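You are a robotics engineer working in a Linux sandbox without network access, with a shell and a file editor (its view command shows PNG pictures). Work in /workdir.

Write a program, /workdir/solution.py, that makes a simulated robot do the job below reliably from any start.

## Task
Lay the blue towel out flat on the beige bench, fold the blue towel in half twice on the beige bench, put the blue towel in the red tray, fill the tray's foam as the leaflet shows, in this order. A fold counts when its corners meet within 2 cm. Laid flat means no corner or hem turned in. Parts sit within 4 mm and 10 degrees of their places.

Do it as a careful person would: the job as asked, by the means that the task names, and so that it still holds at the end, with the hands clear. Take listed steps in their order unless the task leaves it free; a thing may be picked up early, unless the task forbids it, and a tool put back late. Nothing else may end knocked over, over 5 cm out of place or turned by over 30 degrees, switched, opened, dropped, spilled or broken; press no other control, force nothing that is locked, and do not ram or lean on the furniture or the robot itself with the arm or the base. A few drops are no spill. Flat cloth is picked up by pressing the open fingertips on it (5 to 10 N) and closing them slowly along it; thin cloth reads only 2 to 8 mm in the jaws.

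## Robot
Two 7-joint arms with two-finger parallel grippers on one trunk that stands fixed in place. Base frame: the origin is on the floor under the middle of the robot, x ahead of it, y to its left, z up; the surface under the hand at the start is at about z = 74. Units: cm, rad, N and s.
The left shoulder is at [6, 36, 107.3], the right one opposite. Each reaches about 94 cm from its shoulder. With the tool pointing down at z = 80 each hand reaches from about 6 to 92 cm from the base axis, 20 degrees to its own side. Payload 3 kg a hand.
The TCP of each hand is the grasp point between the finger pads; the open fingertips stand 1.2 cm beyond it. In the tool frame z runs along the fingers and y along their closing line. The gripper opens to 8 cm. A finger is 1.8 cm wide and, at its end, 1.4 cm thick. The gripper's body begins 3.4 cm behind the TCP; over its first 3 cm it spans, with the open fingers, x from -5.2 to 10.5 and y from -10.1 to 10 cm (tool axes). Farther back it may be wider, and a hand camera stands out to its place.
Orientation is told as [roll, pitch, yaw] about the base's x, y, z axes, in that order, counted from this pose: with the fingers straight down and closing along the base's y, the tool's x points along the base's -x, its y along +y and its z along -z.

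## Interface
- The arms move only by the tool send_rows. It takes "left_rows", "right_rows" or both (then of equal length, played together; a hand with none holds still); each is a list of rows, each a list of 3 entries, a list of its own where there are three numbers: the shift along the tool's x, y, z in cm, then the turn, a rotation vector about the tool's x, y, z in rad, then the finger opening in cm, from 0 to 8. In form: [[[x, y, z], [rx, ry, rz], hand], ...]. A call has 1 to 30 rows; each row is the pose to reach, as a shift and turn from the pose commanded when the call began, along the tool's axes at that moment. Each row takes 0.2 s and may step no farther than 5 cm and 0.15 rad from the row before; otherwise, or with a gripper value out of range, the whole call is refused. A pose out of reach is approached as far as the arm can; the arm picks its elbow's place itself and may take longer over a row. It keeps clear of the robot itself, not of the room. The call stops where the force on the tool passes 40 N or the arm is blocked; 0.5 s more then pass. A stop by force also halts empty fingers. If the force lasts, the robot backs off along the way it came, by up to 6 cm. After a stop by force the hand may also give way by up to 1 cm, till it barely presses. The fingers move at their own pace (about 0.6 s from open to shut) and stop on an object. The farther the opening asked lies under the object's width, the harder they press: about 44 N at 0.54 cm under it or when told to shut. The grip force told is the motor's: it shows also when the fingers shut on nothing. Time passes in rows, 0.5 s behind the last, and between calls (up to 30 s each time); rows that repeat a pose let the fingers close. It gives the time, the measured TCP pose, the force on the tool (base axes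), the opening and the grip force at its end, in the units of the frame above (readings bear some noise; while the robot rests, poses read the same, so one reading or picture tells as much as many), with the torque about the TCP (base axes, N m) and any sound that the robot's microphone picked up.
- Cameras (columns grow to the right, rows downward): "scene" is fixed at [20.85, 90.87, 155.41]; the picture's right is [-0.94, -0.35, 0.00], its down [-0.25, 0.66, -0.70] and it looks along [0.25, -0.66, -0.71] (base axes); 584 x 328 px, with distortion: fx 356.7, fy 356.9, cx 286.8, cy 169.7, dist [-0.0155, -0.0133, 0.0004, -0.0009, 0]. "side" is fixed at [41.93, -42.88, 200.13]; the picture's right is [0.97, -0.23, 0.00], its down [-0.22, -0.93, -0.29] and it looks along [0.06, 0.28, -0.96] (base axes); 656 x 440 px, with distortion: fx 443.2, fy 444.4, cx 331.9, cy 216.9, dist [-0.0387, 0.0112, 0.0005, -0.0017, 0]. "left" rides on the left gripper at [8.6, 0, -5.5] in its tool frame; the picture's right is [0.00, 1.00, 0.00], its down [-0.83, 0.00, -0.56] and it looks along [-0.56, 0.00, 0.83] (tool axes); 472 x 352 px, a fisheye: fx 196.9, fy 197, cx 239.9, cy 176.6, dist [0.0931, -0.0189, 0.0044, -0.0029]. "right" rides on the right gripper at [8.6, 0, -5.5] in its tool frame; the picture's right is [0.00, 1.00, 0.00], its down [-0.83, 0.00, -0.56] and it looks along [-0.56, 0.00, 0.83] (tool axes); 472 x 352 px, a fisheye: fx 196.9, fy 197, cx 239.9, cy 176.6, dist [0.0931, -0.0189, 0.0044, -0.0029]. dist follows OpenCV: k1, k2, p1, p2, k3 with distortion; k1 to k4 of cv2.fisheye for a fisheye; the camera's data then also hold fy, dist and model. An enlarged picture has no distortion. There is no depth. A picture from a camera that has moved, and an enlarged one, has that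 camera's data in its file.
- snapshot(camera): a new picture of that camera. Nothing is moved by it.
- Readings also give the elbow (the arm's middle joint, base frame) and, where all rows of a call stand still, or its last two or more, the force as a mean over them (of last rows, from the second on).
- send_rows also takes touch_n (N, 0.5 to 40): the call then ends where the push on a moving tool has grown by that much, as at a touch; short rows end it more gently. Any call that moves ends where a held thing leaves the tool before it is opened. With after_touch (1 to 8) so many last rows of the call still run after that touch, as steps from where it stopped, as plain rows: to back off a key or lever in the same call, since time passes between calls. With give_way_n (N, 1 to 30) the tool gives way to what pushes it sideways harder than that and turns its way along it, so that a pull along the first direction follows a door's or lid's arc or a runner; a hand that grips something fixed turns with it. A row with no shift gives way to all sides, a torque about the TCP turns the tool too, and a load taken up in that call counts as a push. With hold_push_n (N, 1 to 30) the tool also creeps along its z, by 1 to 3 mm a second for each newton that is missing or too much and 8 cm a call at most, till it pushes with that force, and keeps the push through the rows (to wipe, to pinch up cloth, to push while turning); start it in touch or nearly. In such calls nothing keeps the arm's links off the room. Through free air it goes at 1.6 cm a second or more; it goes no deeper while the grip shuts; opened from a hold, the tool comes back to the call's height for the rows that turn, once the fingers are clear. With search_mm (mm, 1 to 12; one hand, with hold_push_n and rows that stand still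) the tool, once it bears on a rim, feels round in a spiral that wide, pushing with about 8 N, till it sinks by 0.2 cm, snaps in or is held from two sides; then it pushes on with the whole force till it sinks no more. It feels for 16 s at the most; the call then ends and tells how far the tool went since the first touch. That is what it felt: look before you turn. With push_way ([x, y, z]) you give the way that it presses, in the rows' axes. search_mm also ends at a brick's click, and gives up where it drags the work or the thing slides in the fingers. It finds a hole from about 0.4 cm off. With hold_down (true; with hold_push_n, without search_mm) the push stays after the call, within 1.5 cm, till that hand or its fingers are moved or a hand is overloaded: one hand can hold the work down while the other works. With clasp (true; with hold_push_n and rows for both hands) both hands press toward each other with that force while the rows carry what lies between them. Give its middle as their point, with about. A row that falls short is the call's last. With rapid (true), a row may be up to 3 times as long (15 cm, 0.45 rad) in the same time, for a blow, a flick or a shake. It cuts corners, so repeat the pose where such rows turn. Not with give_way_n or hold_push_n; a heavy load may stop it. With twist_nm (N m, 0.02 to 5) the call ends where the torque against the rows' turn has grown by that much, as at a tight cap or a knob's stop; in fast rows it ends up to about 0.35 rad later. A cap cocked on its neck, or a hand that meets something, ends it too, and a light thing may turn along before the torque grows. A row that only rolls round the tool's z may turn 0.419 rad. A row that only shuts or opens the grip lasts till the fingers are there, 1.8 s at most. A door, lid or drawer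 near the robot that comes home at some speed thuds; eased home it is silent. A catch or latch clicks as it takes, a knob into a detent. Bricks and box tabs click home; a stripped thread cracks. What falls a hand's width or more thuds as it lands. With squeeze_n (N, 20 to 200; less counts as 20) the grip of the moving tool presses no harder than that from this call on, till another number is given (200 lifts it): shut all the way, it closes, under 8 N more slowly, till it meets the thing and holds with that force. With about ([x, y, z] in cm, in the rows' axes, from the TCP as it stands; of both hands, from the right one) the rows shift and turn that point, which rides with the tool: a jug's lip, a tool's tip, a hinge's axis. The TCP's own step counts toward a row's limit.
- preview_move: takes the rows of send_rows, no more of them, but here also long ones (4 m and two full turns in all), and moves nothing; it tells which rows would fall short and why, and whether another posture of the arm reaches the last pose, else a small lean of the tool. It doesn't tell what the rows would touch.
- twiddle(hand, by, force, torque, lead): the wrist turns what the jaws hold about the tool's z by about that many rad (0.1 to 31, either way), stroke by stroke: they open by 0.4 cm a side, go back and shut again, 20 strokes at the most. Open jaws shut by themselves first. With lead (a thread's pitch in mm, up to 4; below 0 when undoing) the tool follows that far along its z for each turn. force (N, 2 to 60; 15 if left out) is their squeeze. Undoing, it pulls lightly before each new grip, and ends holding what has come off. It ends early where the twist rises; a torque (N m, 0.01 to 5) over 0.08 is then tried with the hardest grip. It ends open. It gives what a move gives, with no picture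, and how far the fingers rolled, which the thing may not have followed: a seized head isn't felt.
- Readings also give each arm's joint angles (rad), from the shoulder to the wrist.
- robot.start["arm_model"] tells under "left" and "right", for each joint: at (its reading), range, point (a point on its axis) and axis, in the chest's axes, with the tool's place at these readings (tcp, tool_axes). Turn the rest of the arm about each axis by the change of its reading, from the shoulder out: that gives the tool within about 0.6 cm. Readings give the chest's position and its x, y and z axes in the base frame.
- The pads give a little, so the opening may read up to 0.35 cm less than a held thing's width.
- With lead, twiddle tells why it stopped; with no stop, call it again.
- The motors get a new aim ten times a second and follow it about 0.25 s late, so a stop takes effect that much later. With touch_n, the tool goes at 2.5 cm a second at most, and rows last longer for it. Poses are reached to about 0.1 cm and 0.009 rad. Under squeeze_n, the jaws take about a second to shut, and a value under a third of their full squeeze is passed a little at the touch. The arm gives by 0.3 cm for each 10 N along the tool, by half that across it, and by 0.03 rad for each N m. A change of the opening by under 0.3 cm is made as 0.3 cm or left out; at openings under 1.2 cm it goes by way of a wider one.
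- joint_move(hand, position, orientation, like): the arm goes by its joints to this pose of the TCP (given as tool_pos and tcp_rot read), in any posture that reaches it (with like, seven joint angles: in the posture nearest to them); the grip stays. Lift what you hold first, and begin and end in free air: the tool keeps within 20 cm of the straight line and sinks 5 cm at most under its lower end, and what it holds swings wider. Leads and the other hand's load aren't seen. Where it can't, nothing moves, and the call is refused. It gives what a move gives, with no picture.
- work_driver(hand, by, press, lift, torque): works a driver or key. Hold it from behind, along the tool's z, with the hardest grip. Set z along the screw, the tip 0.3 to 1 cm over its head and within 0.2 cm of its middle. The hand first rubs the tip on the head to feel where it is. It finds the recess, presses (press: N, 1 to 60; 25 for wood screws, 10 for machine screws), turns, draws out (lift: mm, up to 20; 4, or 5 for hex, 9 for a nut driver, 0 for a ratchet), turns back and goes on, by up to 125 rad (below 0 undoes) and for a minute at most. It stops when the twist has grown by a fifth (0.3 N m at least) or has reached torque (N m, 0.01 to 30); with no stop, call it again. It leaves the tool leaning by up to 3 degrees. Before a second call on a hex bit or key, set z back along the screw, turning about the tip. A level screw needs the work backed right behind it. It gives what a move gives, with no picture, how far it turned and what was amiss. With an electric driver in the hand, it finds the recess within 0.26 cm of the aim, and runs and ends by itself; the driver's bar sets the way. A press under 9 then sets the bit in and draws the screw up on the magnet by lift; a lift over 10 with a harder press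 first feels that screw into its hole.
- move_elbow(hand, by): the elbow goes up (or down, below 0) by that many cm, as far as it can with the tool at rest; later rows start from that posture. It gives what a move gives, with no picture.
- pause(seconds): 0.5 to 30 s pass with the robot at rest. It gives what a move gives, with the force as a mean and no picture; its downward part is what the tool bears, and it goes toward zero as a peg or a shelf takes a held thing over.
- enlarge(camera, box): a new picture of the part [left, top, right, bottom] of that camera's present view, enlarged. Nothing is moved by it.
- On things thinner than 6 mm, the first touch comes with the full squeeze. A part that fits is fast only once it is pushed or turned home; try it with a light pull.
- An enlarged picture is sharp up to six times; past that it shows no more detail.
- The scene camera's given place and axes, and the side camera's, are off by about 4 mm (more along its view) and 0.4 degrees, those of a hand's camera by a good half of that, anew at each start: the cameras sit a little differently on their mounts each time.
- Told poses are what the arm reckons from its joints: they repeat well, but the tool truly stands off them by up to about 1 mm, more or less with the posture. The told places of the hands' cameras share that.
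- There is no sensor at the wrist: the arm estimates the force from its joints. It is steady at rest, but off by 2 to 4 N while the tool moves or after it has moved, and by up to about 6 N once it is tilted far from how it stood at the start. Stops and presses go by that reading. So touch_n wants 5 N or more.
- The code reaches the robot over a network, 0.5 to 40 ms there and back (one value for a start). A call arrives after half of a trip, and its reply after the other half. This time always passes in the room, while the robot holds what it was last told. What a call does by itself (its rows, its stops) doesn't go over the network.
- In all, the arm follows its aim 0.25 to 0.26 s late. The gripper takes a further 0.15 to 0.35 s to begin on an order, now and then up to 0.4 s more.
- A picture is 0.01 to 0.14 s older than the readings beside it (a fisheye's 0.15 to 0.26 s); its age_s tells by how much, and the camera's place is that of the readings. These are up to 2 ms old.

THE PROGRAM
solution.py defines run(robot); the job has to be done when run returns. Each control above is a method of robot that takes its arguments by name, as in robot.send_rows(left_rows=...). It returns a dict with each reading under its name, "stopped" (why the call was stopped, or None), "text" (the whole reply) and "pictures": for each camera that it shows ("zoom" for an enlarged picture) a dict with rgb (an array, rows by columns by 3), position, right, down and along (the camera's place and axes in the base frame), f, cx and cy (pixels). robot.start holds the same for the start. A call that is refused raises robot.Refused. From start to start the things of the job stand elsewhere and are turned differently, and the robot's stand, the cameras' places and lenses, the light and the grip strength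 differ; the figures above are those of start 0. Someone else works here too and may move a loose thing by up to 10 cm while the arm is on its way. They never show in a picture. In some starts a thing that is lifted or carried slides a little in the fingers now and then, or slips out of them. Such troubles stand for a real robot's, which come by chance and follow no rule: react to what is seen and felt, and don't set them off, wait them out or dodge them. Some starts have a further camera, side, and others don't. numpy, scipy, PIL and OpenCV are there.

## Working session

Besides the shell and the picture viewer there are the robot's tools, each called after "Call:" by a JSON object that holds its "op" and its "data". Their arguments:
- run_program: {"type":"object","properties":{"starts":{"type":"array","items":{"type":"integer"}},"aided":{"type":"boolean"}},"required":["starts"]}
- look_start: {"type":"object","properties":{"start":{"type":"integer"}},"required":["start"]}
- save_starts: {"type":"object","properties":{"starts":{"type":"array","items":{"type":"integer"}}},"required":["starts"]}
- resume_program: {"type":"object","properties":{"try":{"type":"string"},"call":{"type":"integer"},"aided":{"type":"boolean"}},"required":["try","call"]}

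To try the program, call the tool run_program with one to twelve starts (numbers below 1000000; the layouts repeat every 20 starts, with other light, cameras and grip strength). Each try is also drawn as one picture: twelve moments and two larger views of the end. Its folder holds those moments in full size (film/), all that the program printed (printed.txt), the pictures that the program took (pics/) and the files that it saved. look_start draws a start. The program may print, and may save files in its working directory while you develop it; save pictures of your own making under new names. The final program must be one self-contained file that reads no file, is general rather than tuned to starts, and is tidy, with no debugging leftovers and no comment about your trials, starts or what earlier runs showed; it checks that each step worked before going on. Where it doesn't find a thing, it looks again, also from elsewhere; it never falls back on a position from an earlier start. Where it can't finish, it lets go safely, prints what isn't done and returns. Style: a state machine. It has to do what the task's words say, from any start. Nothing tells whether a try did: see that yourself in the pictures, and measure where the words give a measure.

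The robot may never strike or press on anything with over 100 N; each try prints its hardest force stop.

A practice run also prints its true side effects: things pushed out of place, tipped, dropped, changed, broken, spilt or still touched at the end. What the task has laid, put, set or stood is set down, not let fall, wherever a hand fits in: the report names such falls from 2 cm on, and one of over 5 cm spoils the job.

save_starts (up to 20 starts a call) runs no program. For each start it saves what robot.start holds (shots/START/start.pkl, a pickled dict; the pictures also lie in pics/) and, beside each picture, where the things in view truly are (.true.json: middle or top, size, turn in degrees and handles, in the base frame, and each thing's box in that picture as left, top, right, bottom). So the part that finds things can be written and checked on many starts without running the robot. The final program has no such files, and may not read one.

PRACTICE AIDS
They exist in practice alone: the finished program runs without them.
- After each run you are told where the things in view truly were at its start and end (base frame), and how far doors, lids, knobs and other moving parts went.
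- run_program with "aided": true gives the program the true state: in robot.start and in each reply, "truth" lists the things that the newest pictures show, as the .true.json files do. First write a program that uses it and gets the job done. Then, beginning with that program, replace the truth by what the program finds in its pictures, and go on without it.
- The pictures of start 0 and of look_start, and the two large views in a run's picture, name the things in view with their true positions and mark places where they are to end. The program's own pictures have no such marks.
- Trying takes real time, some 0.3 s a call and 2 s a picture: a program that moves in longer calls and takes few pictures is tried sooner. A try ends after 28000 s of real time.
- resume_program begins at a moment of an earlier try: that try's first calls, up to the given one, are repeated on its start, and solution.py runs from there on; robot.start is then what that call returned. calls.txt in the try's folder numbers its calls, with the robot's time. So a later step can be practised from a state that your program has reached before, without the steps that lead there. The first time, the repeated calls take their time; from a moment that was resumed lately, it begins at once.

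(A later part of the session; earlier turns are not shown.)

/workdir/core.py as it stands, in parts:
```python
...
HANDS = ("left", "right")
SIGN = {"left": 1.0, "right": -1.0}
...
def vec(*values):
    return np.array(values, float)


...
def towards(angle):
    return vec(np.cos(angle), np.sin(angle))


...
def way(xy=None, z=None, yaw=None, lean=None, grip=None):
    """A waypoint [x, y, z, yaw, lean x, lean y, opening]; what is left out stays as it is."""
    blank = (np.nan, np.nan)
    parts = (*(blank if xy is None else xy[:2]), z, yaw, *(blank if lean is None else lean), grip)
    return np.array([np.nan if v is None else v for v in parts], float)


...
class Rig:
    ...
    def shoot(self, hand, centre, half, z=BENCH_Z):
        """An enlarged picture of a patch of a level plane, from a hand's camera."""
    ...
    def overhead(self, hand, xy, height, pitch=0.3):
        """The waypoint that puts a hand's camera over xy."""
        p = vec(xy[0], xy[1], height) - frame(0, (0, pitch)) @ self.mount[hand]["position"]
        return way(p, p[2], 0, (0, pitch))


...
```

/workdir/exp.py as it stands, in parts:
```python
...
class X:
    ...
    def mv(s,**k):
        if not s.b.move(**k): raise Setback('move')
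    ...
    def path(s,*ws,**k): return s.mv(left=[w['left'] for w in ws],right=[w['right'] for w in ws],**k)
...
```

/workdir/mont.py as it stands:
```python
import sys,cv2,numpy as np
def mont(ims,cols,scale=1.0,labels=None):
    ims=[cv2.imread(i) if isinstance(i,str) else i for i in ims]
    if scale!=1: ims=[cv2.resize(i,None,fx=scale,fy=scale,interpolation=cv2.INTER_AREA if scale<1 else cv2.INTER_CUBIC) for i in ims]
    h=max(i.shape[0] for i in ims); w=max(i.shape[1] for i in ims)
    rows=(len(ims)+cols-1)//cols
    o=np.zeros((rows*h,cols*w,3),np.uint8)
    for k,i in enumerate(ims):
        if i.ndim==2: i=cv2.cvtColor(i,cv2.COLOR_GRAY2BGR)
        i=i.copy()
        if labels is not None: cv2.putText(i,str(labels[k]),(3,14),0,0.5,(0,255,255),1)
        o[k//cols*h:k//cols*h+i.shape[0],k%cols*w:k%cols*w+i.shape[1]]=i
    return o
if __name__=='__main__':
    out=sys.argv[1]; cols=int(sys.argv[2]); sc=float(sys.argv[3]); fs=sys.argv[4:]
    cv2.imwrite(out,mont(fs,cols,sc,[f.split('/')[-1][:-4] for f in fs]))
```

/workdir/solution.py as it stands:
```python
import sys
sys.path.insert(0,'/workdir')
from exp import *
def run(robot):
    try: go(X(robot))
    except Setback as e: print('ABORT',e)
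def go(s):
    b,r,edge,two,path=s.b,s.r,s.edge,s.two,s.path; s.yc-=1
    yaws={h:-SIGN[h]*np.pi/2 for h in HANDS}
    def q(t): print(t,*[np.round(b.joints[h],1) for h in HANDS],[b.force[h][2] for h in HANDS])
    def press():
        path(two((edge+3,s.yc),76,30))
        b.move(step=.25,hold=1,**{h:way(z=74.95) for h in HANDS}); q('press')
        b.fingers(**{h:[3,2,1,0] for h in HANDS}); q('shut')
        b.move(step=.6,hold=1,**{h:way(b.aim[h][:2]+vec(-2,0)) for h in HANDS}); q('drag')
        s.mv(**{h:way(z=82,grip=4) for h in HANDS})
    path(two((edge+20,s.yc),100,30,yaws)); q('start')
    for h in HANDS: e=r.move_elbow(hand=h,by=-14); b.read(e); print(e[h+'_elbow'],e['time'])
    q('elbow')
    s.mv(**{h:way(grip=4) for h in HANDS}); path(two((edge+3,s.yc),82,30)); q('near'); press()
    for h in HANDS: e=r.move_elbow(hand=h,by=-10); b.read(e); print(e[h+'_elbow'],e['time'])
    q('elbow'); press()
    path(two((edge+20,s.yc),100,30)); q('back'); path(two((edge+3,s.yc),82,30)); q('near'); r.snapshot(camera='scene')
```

```bash
cd /workdir && cat > lg.sh <<'E'
#!/bin/bash
for d in $(ls -d runs/$1* | sort -t t -k3 -n); do echo == ${d#runs/}; grep -v '^ *!![0-9]* stops so far[^/]*$' $d/log.txt | sed 's/ *!![0-9]* stops so far[^/]*$//; s/stops so far[^/]*\///' | grep -E "${2:-.}" | cut -c1-${3:-200}; done
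E
chmod +x lg.sh; sed -i "s/'mean force','stops so far')/'mean force','stops so far','stops so')/" dev.py; grep -n "stops so far" runs/034_start13/calls.log | head -2 | cut -c1-50; ./lg.sh 035; grep -m1 -o '!!.*' runs/034_start13/calls.log | head -1
```

```text
== 035_start8
== 035_start13
!! stopped in row 5 (right hand): the force on the tool passed its limit at 40 N (the readings are from after the stop); the commanded pose is now the measured one
```

```bash
cd /workdir && sed -i 's/100,30,yaws))/100,30,yaws=yaws))/' solution.py
```

```text
(no output)
```

Call:
{"op": "run_program", "data": {"starts": [13,8], "aided": true}}

```text
start 13: the program ran to its end; ended at 32 s after 20 calls; force stops 2, the hardest at 40 N; side effects: none; picture: runs/036_start13/film.png
truly, at the start (base frame, cm): blue towel middle [61.5, -11.7, 75.9], its own corners [[65.2, -10.1, 74.1], [70.9, -15.6, 75.6], [65.6, -23.0, 75.1], [52.7, -3.4, 74.1]], 31% lying open; beige bench top [59.7, -7.0, 74.0], turned -90.0 degrees; red tray top [63.0, -39.0, 74.4], turned -90.0 degrees; grease tin middle [50.2, 22.5, 75.8], turned 7.0 degrees; oil bottle middle [42.0, 32.1, 78.3], turned -12.0 degrees; threadlock bottle middle [61.6, 21.7, 77.5], turned 20.0 degrees; bit case middle [49.5, 34.5, 76.1], turned -66.0 degrees; earplug case middle [62.0, 33.5, 76.0], turned 24.0 degrees; air coupling middle [41.5, 38.9, 76.1], turned 105.0 degrees; leaflet middle [75.8, 31.4, 88.3], turned -94.0 degrees; red tray middle [56.5, -39.0, 75.5], turned -90.0 degrees
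truly, at the end (base frame, cm): blue towel middle [61.5, -11.7, 75.9], its own corners [[65.2, -10.1, 74.1], [70.9, -15.6, 75.6], [65.6, -23.0, 75.1], [52.7, -3.4, 74.1]], 31% lying open; beige bench top [59.7, -7.0, 74.0], turned -90.0 degrees; red tray top [63.0, -39.0, 74.4], turned -90.0 degrees; grease tin middle [50.2, 22.5, 75.8], turned 7.0 degrees; oil bottle middle [42.0, 32.1, 78.3], turned -12.0 degrees; threadlock bottle middle [61.6, 21.7, 77.5], turned 20.0 degrees; bit case middle [49.5, 34.5, 76.1], turned -66.0 degrees; earplug case middle [62.0, 33.5, 76.0], turned 24.0 degrees; air coupling middle [41.5, 38.9, 76.1], turned 105.0 degrees; red tray middle [56.5, -39.0, 75.5], turned -90.0 degrees; leaflet middle [75.8, 31.4, 88.3], turned -94.0 degrees

start 8: the program ran to its end; ended at 38 s after 20 calls; force stops 2, the hardest at 40 N; side effects: none; picture: runs/036_start8/film.png
truly, at the start (base frame, cm): blue towel middle [43.5, 6.3, 76.0], its own corners [[47.1, 6.8, 74.1], [49.3, -2.7, 75.6], [46.4, -5.5, 75.5], [37.9, 15.0, 74.1]], 28% lying open; beige bench top [49.8, 8.0, 74.0], turned -90.0 degrees; red tray top [53.0, -24.0, 74.4], turned -90.0 degrees; grease tin middle [42.5, 43.2, 75.8], turned -168.0 degrees; oil bottle middle [43.5, 56.2, 78.3], turned -16.0 degrees; threadlock bottle middle [67.5, 16.1, 77.5], turned 57.0 degrees; bit case middle [31.1, 48.2, 76.1], turned -6.0 degrees; earplug case middle [50.9, 28.1, 76.0], turned 152.0 degrees; air coupling middle [45.6, 33.9, 76.1], turned 69.0 degrees; leaflet middle [64.6, 47.0, 88.3], turned -91.0 degrees; red tray middle [46.5, -24.0, 75.5], turned -90.0 degrees
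truly, at the end (base frame, cm): blue towel middle [43.5, 6.3, 76.0], its own corners [[47.1, 6.8, 74.1], [49.3, -2.7, 75.6], [46.4, -5.5, 75.5], [37.9, 15.0, 74.1]], 28% lying open; beige bench top [49.8, 8.0, 74.0], turned -90.0 degrees; red tray top [53.0, -24.0, 74.4], turned -90.0 degrees; grease tin middle [42.5, 43.2, 75.8], turned -168.0 degrees; oil bottle middle [43.5, 56.2, 78.3], turned -16.0 degrees; threadlock bottle middle [67.5, 16.1, 77.5], turned 57.0 degrees; bit case middle [31.1, 48.2, 76.1], turned -6.0 degrees; earplug case middle [50.9, 28.1, 76.0], turned 152.0 degrees; air coupling middle [45.6, 33.9, 76.1], turned 69.0 degrees; red tray middle [46.5, -24.0, 75.5], turned -90.0 degrees; leaflet middle [64.6, 47.0, 88.3], turned -91.0 degrees
```

```bash
cd /workdir && ./lg.sh 036
```

```text
== 036_start8
start [ 0.3 -0.3  0.   2.6  0.   0.8 -1.2] [ 0.3 -0.1  0.3  2.4  0.   0.9 -1. ] [-0.8, -1.6]
[18.09, 60.1, 125.7] 5.4
[-1.59, -9.9, 125.38] 8.3
elbow [ 1.7 -1.  -1.3  2.5 -1.   1.3 -0.5] [-1.  -1.   1.4  2.3  1.   1.3 -1.7] [-1.0, 0.6]
near [-0.5 -0.2  1.4  3.   1.   0.3 -1.7] [-0.6 -1.1  1.7  2.7  1.5  1.1 -1.6] [-0.2, 0.2]
press [-0.5 -1.6  2.   2.9  2.   1.5 -1.9] [-0.7 -1.1  2.   2.6  1.7  1.  -1.7] [8.7, 9.2]
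  !!8 stopped in row 3 (right hand):  limit at 40 N
shut [-0.5 -1.6  2.   2.9  2.   1.5 -1.9] [-0.7 -1.1  2.   2.6  1.7  1.  -1.7] [9.64, 10.2]
drag [-0.5 -1.4  2.   2.9  2.   1.3 -1.9] [-0.6 -1.1  2.   2.7  1.7  1.  -1.7] [-0.5, -0.6]
  !!11 left hand: row 1
[-20.6, 17.2, 105.29] 24.6
[-19.0, -15.68, 112.69] 25.7
elbow [-0.4 -1.6  1.8  3.   1.8  1.6 -1.8] [-0.4 -1.4  1.7  2.7  1.6  1.3 -1.6] [-1.8, -1.1]
  !!14 stopped in row 6 (right hand):  limit at 40 N
press [-0.5 -1.6  2.   2.9  2.   1.5 -1.9] [-1.1 -0.6  2.3  2.6  1.4  0.5 -1.7] [-1.2, -1.5]
shut [-0.5 -1.6  2.   2.9  2.   1.5 -1.9] [-1.1 -0.6  2.3  2.6  1.4  0.5 -1.7] [-1.06, -1.49]
drag [-0.5 -1.4  2.   2.9  2.   1.3 -1.9] [-1.1 -0.6  2.3  2.7  1.5  0.4 -1.7] [-0.3, -2.1]
back [-1.1 -1.3  1.3  2.5  1.2  1.6 -2.1] [-0.8 -0.4  1.4  2.3  0.5  1.  -1.4] [-1.8, 0.0]
near [-0.5 -1.4  1.7  3.   1.7  1.3 -1.9] [-0.8 -0.4  1.9  2.8  1.   0.4 -1.4] [-0.4, -0.2]
== 036_start13
start [ 0.3  0.2  0.3  2.  -0.1  0.9 -1. ] [ 0.2 -0.   0.   2.3  0.   0.9 -1.3] [0.5, 0.9]
[31.91, 48.08, 123.1] 5.3
  !!3 right hand: row 1
[10.41, -15.82, 132.59] 8.4
elbow [-0.7  1.1  1.6  2.  -1.1  1.4 -0.4] [-1.4 -0.7  1.5  2.2  0.8  1.1 -1.9] [0.8, 0.8]
near [-0.8  1.1  1.3  2.5 -1.4  1.1  0.1] [-1.2 -0.6  1.8  2.8  1.2  0.6 -2.1] [1.8, 0.0]
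press [-0.6  1.2  1.2  2.4 -1.6  1.   0.1] [-1.5 -0.7  2.2  2.6  1.5  0.6 -2.2] [12.0, 11.8]
  !!8 stopped in row 2 (left hand):  limit at 40 N
shut [-0.6  1.2  1.2  2.4 -1.6  1.   0.1] [-1.5 -0.7  2.2  2.6  1.5  0.6 -2.2] [12.67, 11.14]
drag [-0.6  1.2  1.2  2.4 -1.6  1.   0.1] [-1.4 -0.7  2.2  2.7  1.6  0.6 -2.3] [1.8, -0.4]
[33.39, 53.31, 111.38] 19.3
[-2.2, -9.0, 123.71] 20.6
elbow [-0.8  1.4  1.4  2.5 -1.6  1.3  0.1] [-1.  -1.   1.7  2.8  1.5  1.  -2.1] [-0.4, 1.6]
press [-0.7  1.4  1.2  2.4 -1.7  1.2  0.1] [-1.2 -1.1  2.   2.7  1.7  0.9 -2.2] [11.3, 10.3]
  !!15 stopped in row 2 (left hand):  limit at 40 N
shut [-0.7  1.4  1.2  2.4 -1.7  1.2  0.1] [-1.2 -1.1  2.   2.7  1.7  0.9 -2.2] [11.12, 10.58]
drag [-0.7  1.4  1.2  2.4 -1.7  1.2  0.1] [-1.2 -1.   2.   2.7  1.7  0.9 -2.2] [1.9, 1.1]
back [-0.7  1.3  1.7  1.9 -1.2  1.6 -0.3] [-1.4 -0.9  1.5  2.2  1.   1.3 -2. ] [0.1, 0.2]
near [-0.8  1.4  1.4  2.5 -1.6  1.3  0.1] [-1.1 -1.   1.7  2.7  1.5  1.  -2.1] [0.4, 0.3]
```

```bash
cd /workdir && python3 -c "
import pickle,cv2,numpy as np
from mont import mont
d=pickle.load(open('data/survey5.pkl','rb'))
for k in d:
    if k!='truth': print(k,d[k]['rgb'].shape,np.round(d[k]['position'],1),np.round(d[k]['along'],2),d[k]['f'],list(d[k].keys()))
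ims=[cv2.resize(d[k]['rgb'][...,::-1],None,fx=900/d[k]['rgb'].shape[1],fy=900/d[k]['rgb'].shape[1]) for k in('foam','parts','towel_f','parts_f')]
cv2.imwrite('tmp/a.png',mont(ims,2))
"
```

```text
towel (472, 472, 3) [ 53.9  -2.3 111.8] [ 0.3  -0.   -0.95] 469.0 ['position', 'right', 'down', 'along', 'f', 'cx', 'cy', 'age_s', 'rgb']
towel_f (352, 472, 3) [ 53.9  -2.3 111.8] [ 0.3  -0.   -0.95] 196.9 ['position', 'right', 'down', 'along', 'f', 'cx', 'cy', 'fy', 'dist', 'model', 'age_s', 'rgb']
parts (472, 472, 3) [ 40.8  30.9 118. ] [ 0.3   0.   -0.95] 335.6 ['position', 'right', 'down', 'along', 'f', 'cx', 'cy', 'age_s', 'rgb']
parts_f (352, 472, 3) [ 40.8  30.9 118. ] [ 0.3   0.   -0.95] 196.9 ['position', 'right', 'down', 'along', 'f', 'cx', 'cy', 'fy', 'dist', 'model', 'age_s', 'rgb']
foam (472, 472, 3) [ 40.6 -33.9 101.8] [ 0.29  0.   -0.96] 363.2 ['position', 'right', 'down', 'along', 'f', 'cx', 'cy', 'age_s', 'rgb']
```

View /workdir/tmp/a.png

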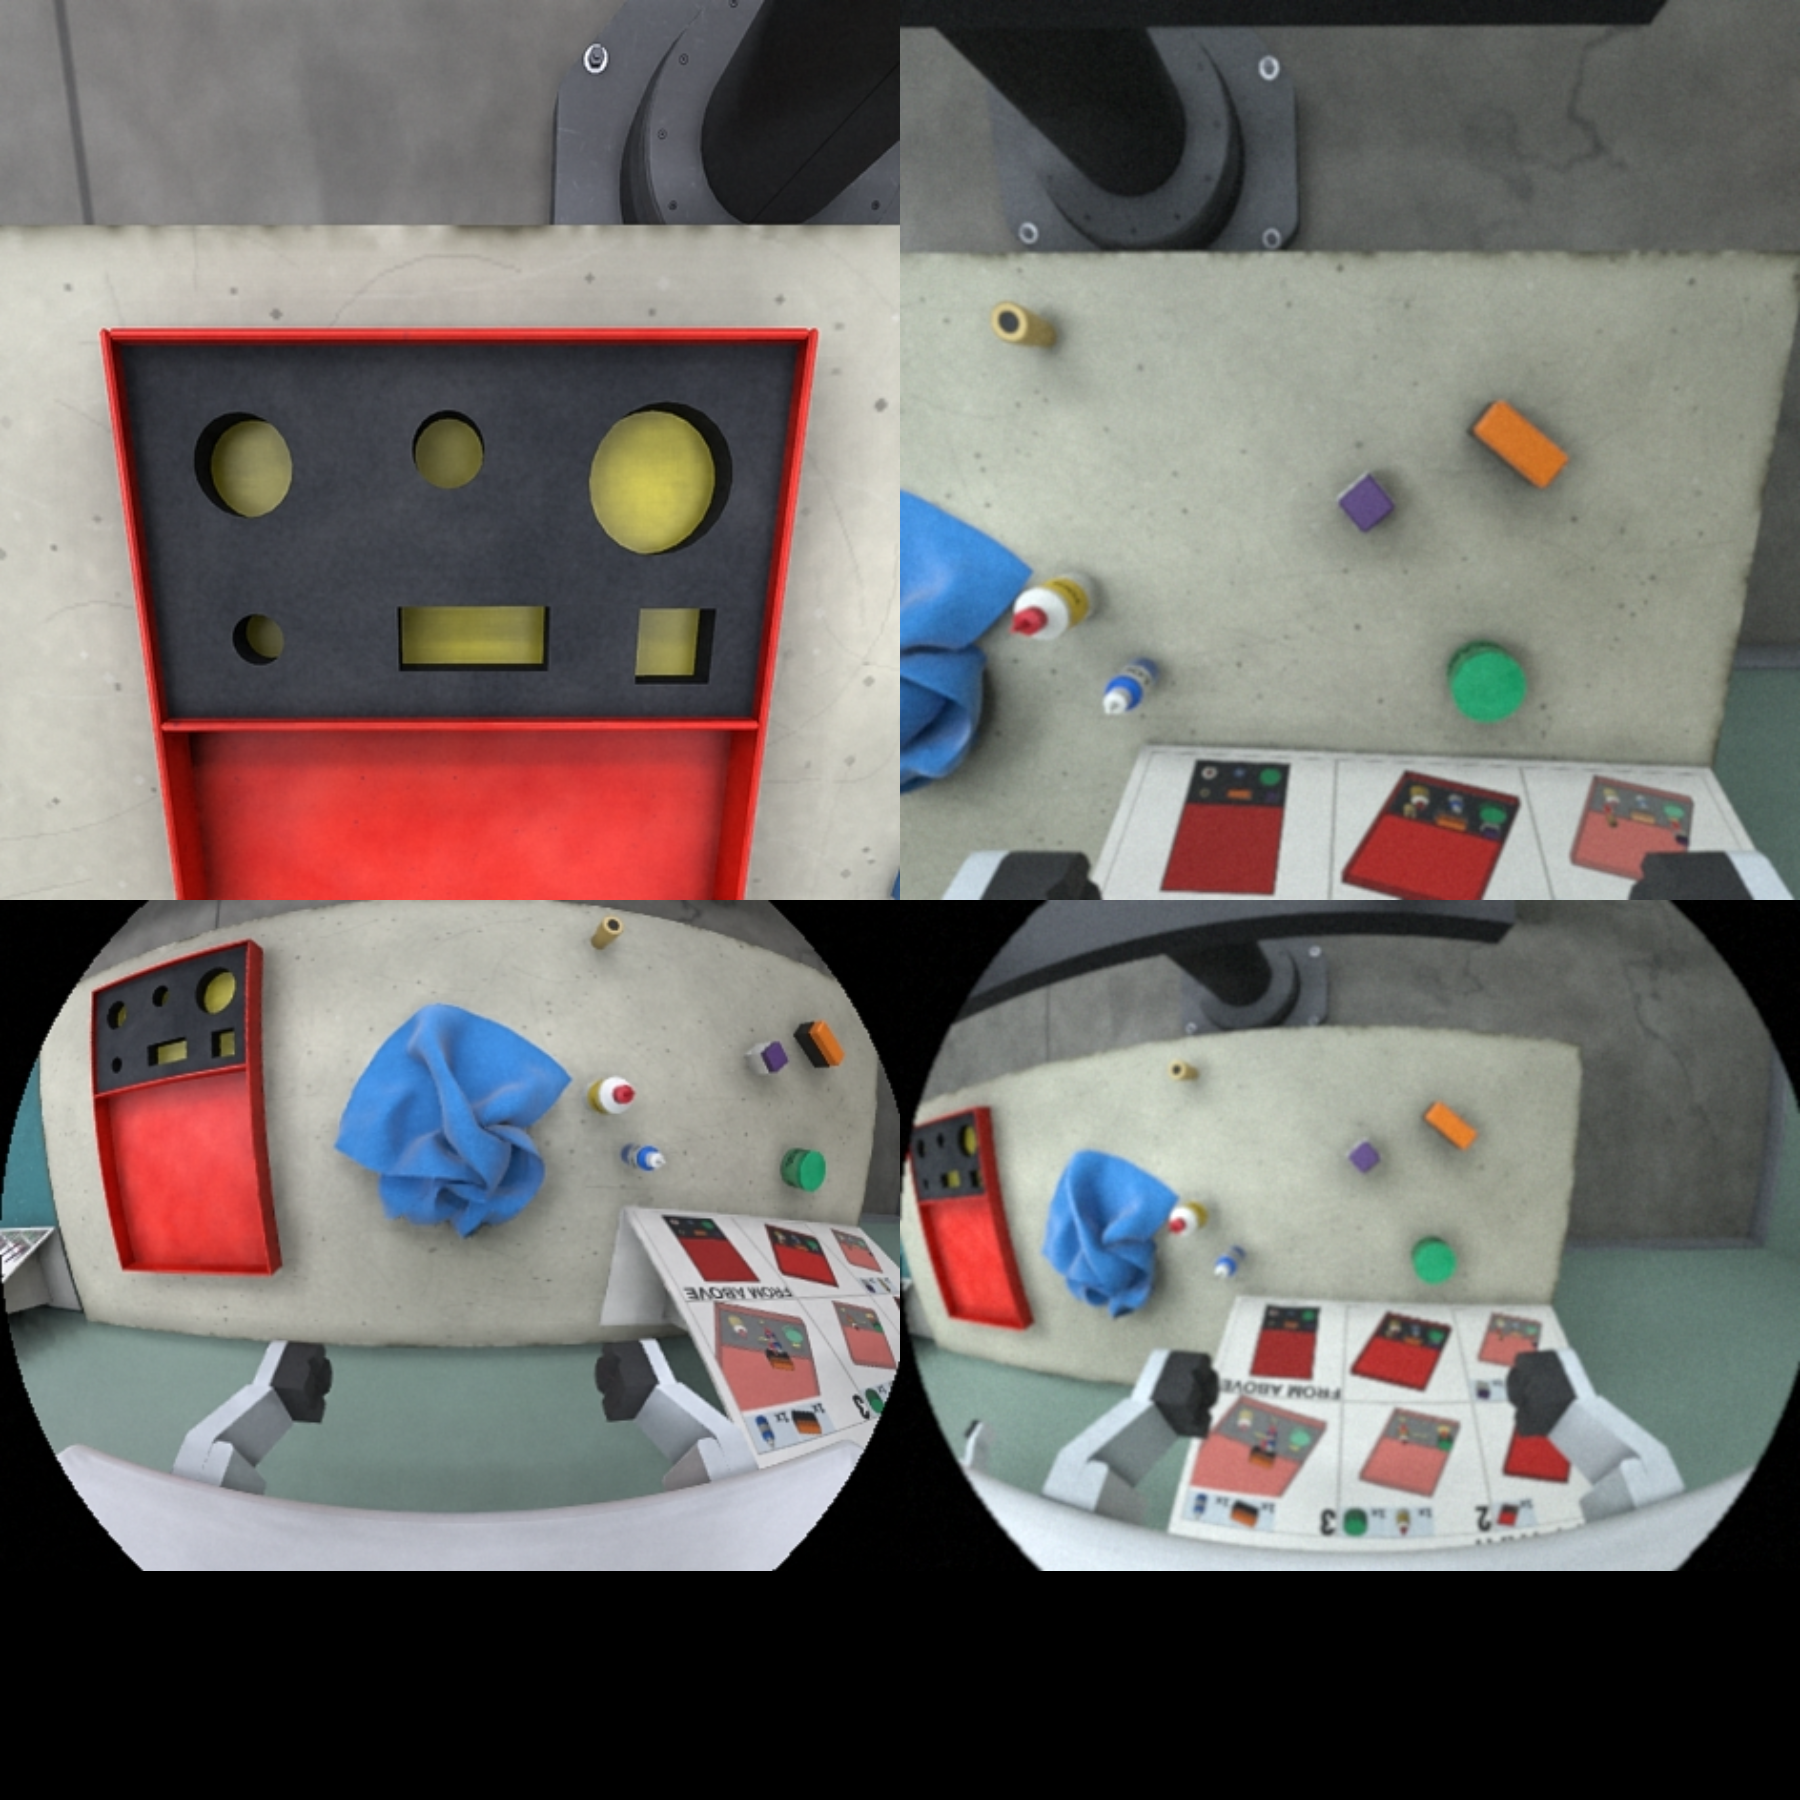

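```bash
cd /workdir && cat > solution.py <<'E'
import sys
sys.path.insert(0,'/workdir')
from exp import *
def run(robot):
    try: go(X(robot))
    except Setback as e: print('ABORT',e)
def go(s):
    b,r,edge,ty=s.b,s.r,s.edge,s.ty; D={'mount':{h:{k:v for k,v in b.mount[h].items()} for h in HANDS},'o':r.o,'T':r.T}
    def keep(k,h,p): D[k]=(p,b.pos[h].copy(),b.axes[h].copy())
    s.mv(**{h:way(z=112) for h in HANDS})
    s.mv(hold=1,right=b.overhead('right',(48,-12),126),left=b.overhead('left',(48,42),126)); keep('wide','right',robot_snap(r,'right'))
    s.mv(hold=1,left=b.overhead('left',(edge+12,ty+50),120)); keep('parts','left',b.shoot('left',(edge+21,ty+50),(25,32)))
    F=vec(edge+9.5,ty-11.5)
    for k,(yaw,off,z) in enumerate([(0,4,92),(0,0,82),(1.5,4,90),(2.7,3,86)]):
        s.mv(hold=2,right=way(F+towards(yaw)*off,z,yaw,(0,0))); keep('foam%d'%k,'right',b.shoot('right',F,(6.5,11),75.5)); print(k,np.round(b.joints['right'],1))
    s.mv(right=way(z=100,yaw=0))
    s.mv(left=[way((edge+12,ty+50),104,0,(0,0)),way(z=90)])
    for n in('grease tin','oil bottle','threadlock bottle','bit case','earplug case','air coupling'):
        t=r.T[n]; c=vec(*t['centre'][:2]); top=t['foot_top_z'][1]
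        if c[0]>edge+26.5: continue
        s.mv(hold=2,left=[way(z=88),way(c),way(z=max(85.5,top+4))]); keep(n,'left',b.shoot('left',c,4.5,(74+top)/2))
    s.mv(left=[way(z=90),way((edge+12,ty+40),100)])
    for h in HANDS:
        e=r.joint_move(hand=h,position=[edge+15,ty+19+SIGN[h]*16,100],orientation=[0,0,-SIGN[h]*np.pi/2],like=[-.7,1.1,1.4,2.1,-1.1,1.4,-.3]); print(h,e[h+'_joint angles'],e[h+'_elbow'],e['time'])
    pickle.dump(D,open('/workdir/data/close%d.pkl'%r.no,'wb'))
import pickle
def robot_snap(r,c): return r.snapshot(camera=c)['pictures'][c]
E
```

```text
(no output)
```

Call:
{"op": "run_program", "data": {"starts": [22,44,66,89,111,137], "aided": true}}

```text
start 22: the program ran to its end; ended at 41 s after 30 calls; force stops 0; side effects: none; picture: runs/037_start22/film.png
truly, at the start (base frame, cm): blue towel middle [59.9, 1.6, 75.9], its own corners [[63.9, 3.6, 74.1], [69.9, -1.8, 76.3], [63.1, -9.8, 74.1], [48.5, 10.3, 74.1]], 33% lying open; beige bench top [64.7, 8.0, 74.0], turned -90.0 degrees; red tray top [68.0, -24.0, 74.4], turned -90.0 degrees; grease tin middle [46.7, 27.1, 75.8], turned 143.0 degrees; oil bottle middle [66.3, 23.7, 78.3], turned 120.0 degrees; threadlock bottle middle [51.2, 35.4, 77.5], turned 131.0 degrees; bit case middle [60.3, 52.2, 76.1], turned 139.0 degrees; earplug case middle [58.2, 38.8, 76.0], turned -3.0 degrees; air coupling middle [59.1, 27.8, 76.1], turned 54.0 degrees; red tray middle [61.5, -24.0, 75.5], turned -90.0 degrees; leaflet middle [81.4, 46.5, 88.3], turned -90.0 degrees
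truly, at the end (base frame, cm): blue towel middle [59.9, 1.6, 75.9], its own corners [[63.9, 3.6, 74.1], [69.9, -1.8, 76.3], [63.1, -9.8, 74.1], [48.5, 10.3, 74.1]], 33% lying open; beige bench top [64.7, 8.0, 74.0], turned -90.0 degrees; red tray top [68.0, -24.0, 74.4], turned -90.0 degrees; grease tin middle [46.7, 27.1, 75.8], turned 143.0 degrees; oil bottle middle [66.3, 23.7, 78.3], turned 120.0 degrees; threadlock bottle middle [51.2, 35.4, 77.5], turned 131.0 degrees; bit case middle [60.3, 52.2, 76.1], turned 139.0 degrees; earplug case middle [58.2, 38.8, 76.0], turned -3.0 degrees; air coupling middle [59.1, 27.8, 76.1], turned 54.0 degrees; red tray middle [61.5, -24.0, 75.5], turned -90.0 degrees; leaflet middle [81.4, 46.5, 88.3], turned -90.0 degrees

start 44: the program ran to its end; ended at 42 s after 30 calls; force stops 0; side effects: none; picture: runs/037_start44/film.png
truly, at the start (base frame, cm): blue towel middle [71.4, 5.6, 76.0], its own corners [[73.8, 6.3, 74.1], [79.7, -1.6, 75.3], [75.1, -6.2, 75.9], [62.4, 13.8, 77.1]], 29% lying open; beige bench top [69.8, 3.0, 74.0], turned -90.0 degrees; red tray top [73.0, -29.0, 74.4], turned -90.0 degrees; grease tin middle [65.1, 15.6, 75.8], turned -90.0 degrees; oil bottle middle [50.9, 31.8, 78.3], turned -137.0 degrees; threadlock bottle middle [57.0, 46.1, 77.5], turned 121.0 degrees; bit case middle [68.8, 24.3, 76.1], turned -10.0 degrees; earplug case middle [69.6, 30.0, 76.0], turned -17.0 degrees; air coupling middle [62.7, 37.2, 76.1], turned 115.0 degrees; red tray middle [66.5, -29.0, 75.5], turned -90.0 degrees
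truly, at the end (base frame, cm): blue towel middle [71.4, 5.6, 76.0], its own corners [[73.8, 6.3, 74.1], [79.7, -1.6, 75.3], [75.1, -6.2, 75.9], [62.4, 13.8, 77.1]], 29% lying open; beige bench top [69.8, 3.0, 74.0], turned -90.0 degrees; red tray top [73.0, -29.0, 74.4], turned -90.0 degrees; grease tin middle [65.1, 15.6, 75.8], turned -90.0 degrees; oil bottle middle [50.9, 31.8, 78.3], turned -137.0 degrees; threadlock bottle middle [57.0, 46.1, 77.5], turned 121.0 degrees; bit case middle [68.8, 24.3, 76.1], turned -10.0 degrees; earplug case middle [69.6, 30.0, 76.0], turned -17.0 degrees; air coupling middle [62.7, 37.2, 76.1], turned 115.0 degrees; red tray middle [66.5, -29.0, 75.5], turned -90.0 degrees; leaflet middle [86.0, 40.6, 88.3], turned -89.0 degrees

start 66: the program ran to its end; ended at 43 s after 30 calls; force stops 0; side effects: none; picture: runs/037_start66/film.png
truly, at the start (base frame, cm): blue towel middle [55.8, 6.6, 75.9], its own corners [[59.2, 8.3, 74.1], [65.6, 2.9, 76.2], [57.3, -6.4, 74.1], [46.0, 15.9, 74.1]], 32% lying open; beige bench top [54.7, 8.0, 74.0], turned -90.0 degrees; red tray top [58.0, -24.0, 74.4], turned -90.0 degrees; grease tin middle [47.3, 26.9, 75.8], turned 140.0 degrees; oil bottle middle [38.2, 25.6, 78.3], turned 95.0 degrees; threadlock bottle middle [53.9, 43.4, 77.5], turned -82.0 degrees; bit case middle [53.6, 34.6, 76.1], turned 43.0 degrees; earplug case middle [37.4, 43.6, 76.0], turned 16.0 degrees; air coupling middle [41.2, 18.6, 76.1], turned -177.0 degrees; leaflet middle [68.3, 44.9, 88.3], turned -82.0 degrees; red tray middle [51.5, -24.0, 75.5], turned -90.0 degrees
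truly, at the end (base frame, cm): blue towel middle [55.8, 6.6, 75.9], its own corners [[59.2, 8.3, 74.1], [65.6, 2.9, 76.2], [57.3, -6.4, 74.1], [46.0, 15.9, 74.1]], 32% lying open; beige bench top [54.7, 8.0, 74.0], turned -90.0 degrees; red tray top [58.0, -24.0, 74.4], turned -90.0 degrees; grease tin middle [47.3, 26.9, 75.8], turned 140.0 degrees; oil bottle middle [38.2, 25.6, 78.3], turned 95.0 degrees; threadlock bottle middle [53.9, 43.4, 77.5], turned -82.0 degrees; bit case middle [53.6, 34.6, 76.1], turned 43.0 degrees; earplug case middle [37.4, 43.6, 76.0], turned 16.0 degrees; air coupling middle [41.2, 18.6, 76.1], turned -177.0 degrees; red tray middle [51.5, -24.0, 75.5], turned -90.0 degrees; leaflet middle [68.3, 44.9, 88.3], turned -82.0 degrees

start 89: the program ran to its end; ended at 42 s after 30 calls; force stops 0; side effects: none; picture: runs/037_start89/film.png
truly, at the start (base frame, cm): blue towel middle [56.9, -1.5, 75.9], its own corners [[58.7, 1.9, 74.1], [67.2, -2.4, 74.2], [65.4, -10.9, 74.1], [44.0, 2.2, 74.1]], 34% lying open; beige bench top [59.7, -2.0, 74.0], turned -90.0 degrees; red tray top [63.0, -34.0, 74.4], turned -90.0 degrees; grease tin middle [57.8, 25.6, 75.8], turned -157.0 degrees; oil bottle middle [48.3, 29.6, 78.3], turned -91.0 degrees; threadlock bottle middle [42.2, 29.5, 77.5], turned 86.0 degrees; bit case middle [46.3, 21.5, 76.1], turned 142.0 degrees; earplug case middle [57.9, 42.5, 76.0], turned -165.0 degrees; air coupling middle [57.5, 14.8, 76.1], turned -167.0 degrees; red tray middle [56.5, -34.0, 75.5], turned -90.0 degrees; leaflet middle [76.4, 36.5, 88.3], turned -90.0 degrees
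truly, at the end (base frame, cm): blue towel middle [56.9, -1.5, 75.9], its own corners [[58.7, 1.9, 74.1], [67.2, -2.4, 74.2], [65.4, -10.9, 74.1], [44.0, 2.2, 74.1]], 34% lying open; beige bench top [59.7, -2.0, 74.0], turned -90.0 degrees; red tray top [63.0, -34.0, 74.4], turned -90.0 degrees; grease tin middle [57.8, 25.6, 75.8], turned -157.0 degrees; oil bottle middle [48.3, 29.6, 78.3], turned -91.0 degrees; threadlock bottle middle [42.2, 29.5, 77.5], turned 86.0 degrees; bit case middle [46.3, 21.5, 76.1], turned 142.0 degrees; earplug case middle [57.9, 42.5, 76.0], turned -165.0 degrees; air coupling middle [57.5, 14.8, 76.1], turned -167.0 degrees; red tray middle [56.5, -34.0, 75.5], turned -90.0 degrees; leaflet middle [76.4, 36.5, 88.3], turned -90.0 degrees

start 111: the program ran to its end; ended at 42 s after 28 calls; force stops 0; side effects: none; picture: runs/037_start111/film.png
truly, at the start (base frame, cm): blue towel middle [54.0, -8.9, 76.1], its own corners [[58.1, -9.2, 74.1], [62.0, -15.4, 75.5], [52.7, -20.8, 74.1], [46.8, 2.0, 74.1]], 31% lying open; beige bench top [54.7, -7.0, 74.0], turned -90.0 degrees; red tray top [58.0, -39.0, 74.4], turned -90.0 degrees; grease tin middle [57.8, 27.8, 75.8], turned -38.0 degrees; oil bottle middle [34.1, 21.8, 78.3], turned 126.0 degrees; threadlock bottle middle [33.4, 8.6, 77.5], turned -24.0 degrees; bit case middle [34.2, 37.1, 76.1], turned -61.0 degrees; earplug case middle [43.2, 28.3, 76.0], turned -23.0 degrees; air coupling middle [44.8, 21.2, 76.1], turned 3.0 degrees; leaflet middle [71.4, 31.5, 88.3], turned -90.0 degrees; red tray middle [51.5, -39.0, 75.5], turned -90.0 degrees
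truly, at the end (base frame, cm): blue towel middle [54.0, -8.9, 76.1], its own corners [[58.1, -9.2, 74.1], [62.0, -15.4, 75.5], [52.7, -20.8, 74.1], [46.8, 2.0, 74.1]], 31% lying open; beige bench top [54.7, -7.0, 74.0], turned -90.0 degrees; red tray top [58.0, -39.0, 74.4], turned -90.0 degrees; grease tin middle [57.8, 27.8, 75.8], turned -38.0 degrees; oil bottle middle [34.1, 21.8, 78.3], turned 126.0 degrees; threadlock bottle middle [33.4, 8.6, 77.5], turned -24.0 degrees; bit case middle [34.2, 37.1, 76.1], turned -61.0 degrees; earplug case middle [43.2, 28.3, 76.0], turned -23.0 degrees; air coupling middle [44.8, 21.2, 76.1], turned 3.0 degrees; red tray middle [51.5, -39.0, 75.5], turned -90.0 degrees; leaflet middle [71.4, 31.5, 88.3], turned -90.0 degrees

start 137: the program ran to its end; ended at 45 s after 30 calls; force stops 0; side effects: none; picture: runs/037_start137/film.png
truly, at the start (base frame, cm): blue towel middle [55.0, 3.4, 76.0], its own corners [[57.7, 6.4, 74.1], [66.2, 2.1, 75.9], [62.4, -7.3, 74.1], [41.3, 8.3, 74.1]], 34% lying open; beige bench top [49.8, 8.0, 74.0], turned -90.0 degrees; red tray top [53.0, -24.0, 74.4], turned -90.0 degrees; grease tin middle [48.9, 43.4, 75.8], turned 54.0 degrees; oil bottle middle [34.1, 40.8, 78.3], turned 172.0 degrees; threadlock bottle middle [39.1, 27.9, 77.5], turned -106.0 degrees; bit case middle [36.5, 50.0, 76.1], turned 0.0 degrees; earplug case middle [34.4, 31.3, 76.0], turned 15.0 degrees; air coupling middle [33.4, 14.4, 76.1], turned -70.0 degrees; leaflet middle [64.4, 44.8, 88.3], turned -84.0 degrees; red tray middle [46.5, -24.0, 75.5], turned -90.0 degrees
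truly, at the end (base frame, cm): blue towel middle [55.0, 3.4, 76.0], its own corners [[57.7, 6.4, 74.1], [66.2, 2.1, 75.9], [62.4, -7.3, 74.1], [41.3, 8.3, 74.1]], 34% lying open; beige bench top [49.8, 8.0, 74.0], turned -90.0 degrees; red tray top [53.0, -24.0, 74.4], turned -90.0 degrees; grease tin middle [48.9, 43.4, 75.8], turned 54.0 degrees; oil bottle middle [34.1, 40.8, 78.3], turned 172.0 degrees; threadlock bottle middle [39.1, 27.9, 77.5], turned -106.0 degrees; bit case middle [36.5, 50.0, 76.1], turned 0.0 degrees; earplug case middle [34.4, 31.3, 76.0], turned 15.0 degrees; air coupling middle [33.4, 14.4, 76.1], turned -70.0 degrees; red tray middle [46.5, -24.0, 75.5], turned -90.0 degrees; leaflet middle [64.4, 44.8, 88.3], turned -84.0 degrees
```

```bash
cd /workdir && ./lg.sh 037; python3 -c "
import pickle,cv2,numpy as np
from mont import mont
ims=[]
for n in (22,89):
  d=pickle.load(open('data/close%d.pkl'%n,'rb'))
  ims+=[cv2.resize(d[k][0]['rgb'][...,::-1],(330,330)) for k in d if k not in('mount','o','T')]
cv2.imwrite('tmp/a.png',mont(ims,6))
"
```

```text
== 037_start22
0 [ 0.2  0.1  0.   2.4 -0.   0.7  0.2]
1 [ 0.2  0.3  0.   2.5 -0.   0.4  0.3]
2 [ 0.1  0.1  0.3  2.5 -0.   0.6 -1.1]
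3 [-0.   0.1  0.3  2.6 -0.1  0.4 -2.3]
left [-1.194, 0.979, 1.688, 2.182, -1.012, 1.326, -0.62] [23.1, 56.9, 125.7] 38.4
right [-0.819, 0.979, 1.59, 2.012, -1.014, 1.344, -0.438] [29.91, -49.41, 125.12] 41.3
== 037_start44
0 [ 0.1  0.2  0.   2.2 -0.   0.7  0.1]
1 [ 0.1  0.3  0.   2.4 -0.   0.4  0.2]
2 [-0.1  0.2  0.3  2.4 -0.1  0.6 -1.2]
3 [-0.2  0.2  0.4  2.5 -0.2  0.5 -2.4]
left [-0.932, 1.056, 1.6, 1.957, -1.08, 1.408, -0.579] [28.91, 53.09, 123.1] 38.9
right [-0.855, 1.054, 1.581, 1.92, -1.075, 1.407, -0.545] [30.19, -51.28, 123.0] 42.3
== 037_start66
0 [ 0.2 -0.2  0.1  2.7  0.   0.6  0.3]
1 [ 0.2  0.1  0.1  2.8 -0.   0.2  0.4]
2 [ 0.3 -0.2  0.1  2.8  0.   0.5 -1.1]
3 [ 0.4 -0.1 -0.   2.9 -0.   0.4 -2.3]
left [-1.239, 1.56, 1.918, 2.447, -1.29, 1.784, -0.333] [23.6, 63.29, 110.39] 40.1
right [-1.0, 0.958, 1.765, 2.311, -0.99, 1.3, -0.279] [26.3, -52.6, 126.8] 43.4
== 037_start89
0 [ 0.1 -0.1 -0.1  2.6 -0.   0.6  0. ]
1 [ 0.1  0.1 -0.1  2.7  0.   0.3  0. ]
2 [ 0.1 -0.1  0.   2.7  0.   0.5 -1.3]
3 [ 0.2 -0.1 -0.1  2.8 -0.   0.4 -2.6]
left [-1.016, 0.969, 1.71, 2.222, -1.007, 1.312, -0.394] [26.31, 53.3, 126.1] 38.9
right [-1.234, 0.984, 1.77, 2.313, -1.005, 1.314, -0.511] [21.99, -57.3, 126.13] 42.3
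== 037_start111
0 [-0.  -0.2 -0.   2.8 -0.   0.6 -0.1]
1 [-0.   0.  -0.   2.9 -0.   0.2 -0.1]
2 [ 0.1 -0.3 -0.1  2.9 -0.1  0.5 -1.4]
3 [ 0.3 -0.2 -0.4  3.  -0.2  0.4 -2.6]
left [-0.946, 0.901, 1.735, 2.281, -0.948, 1.257, -0.283] [26.6, 50.61, 128.0] 36.7
right [-1.302, 1.555, 1.922, 2.468, -1.283, 1.775, -0.374] [21.77, -64.41, 110.6] 41.6
== 037_start137
0 [ 0.2 -0.3  0.1  2.8  0.1  0.6  0.3]
1 [ 0.2 -0.   0.2  3.   0.   0.2  0.4]
2 [ 0.5 -0.3  0.   2.9  0.   0.5 -1. ]
3 [ 0.8 -0.3 -0.4  3.  -0.3  0.4 -2. ]
left [-1.517, 1.121, 1.979, 2.621, -1.002, 1.372, -0.429] [14.98, 62.59, 124.01] 41.0
right [-1.075, 0.969, 1.855, 2.438, -0.969, 1.285, -0.208] [24.7, -54.01, 127.09] 45.0
```

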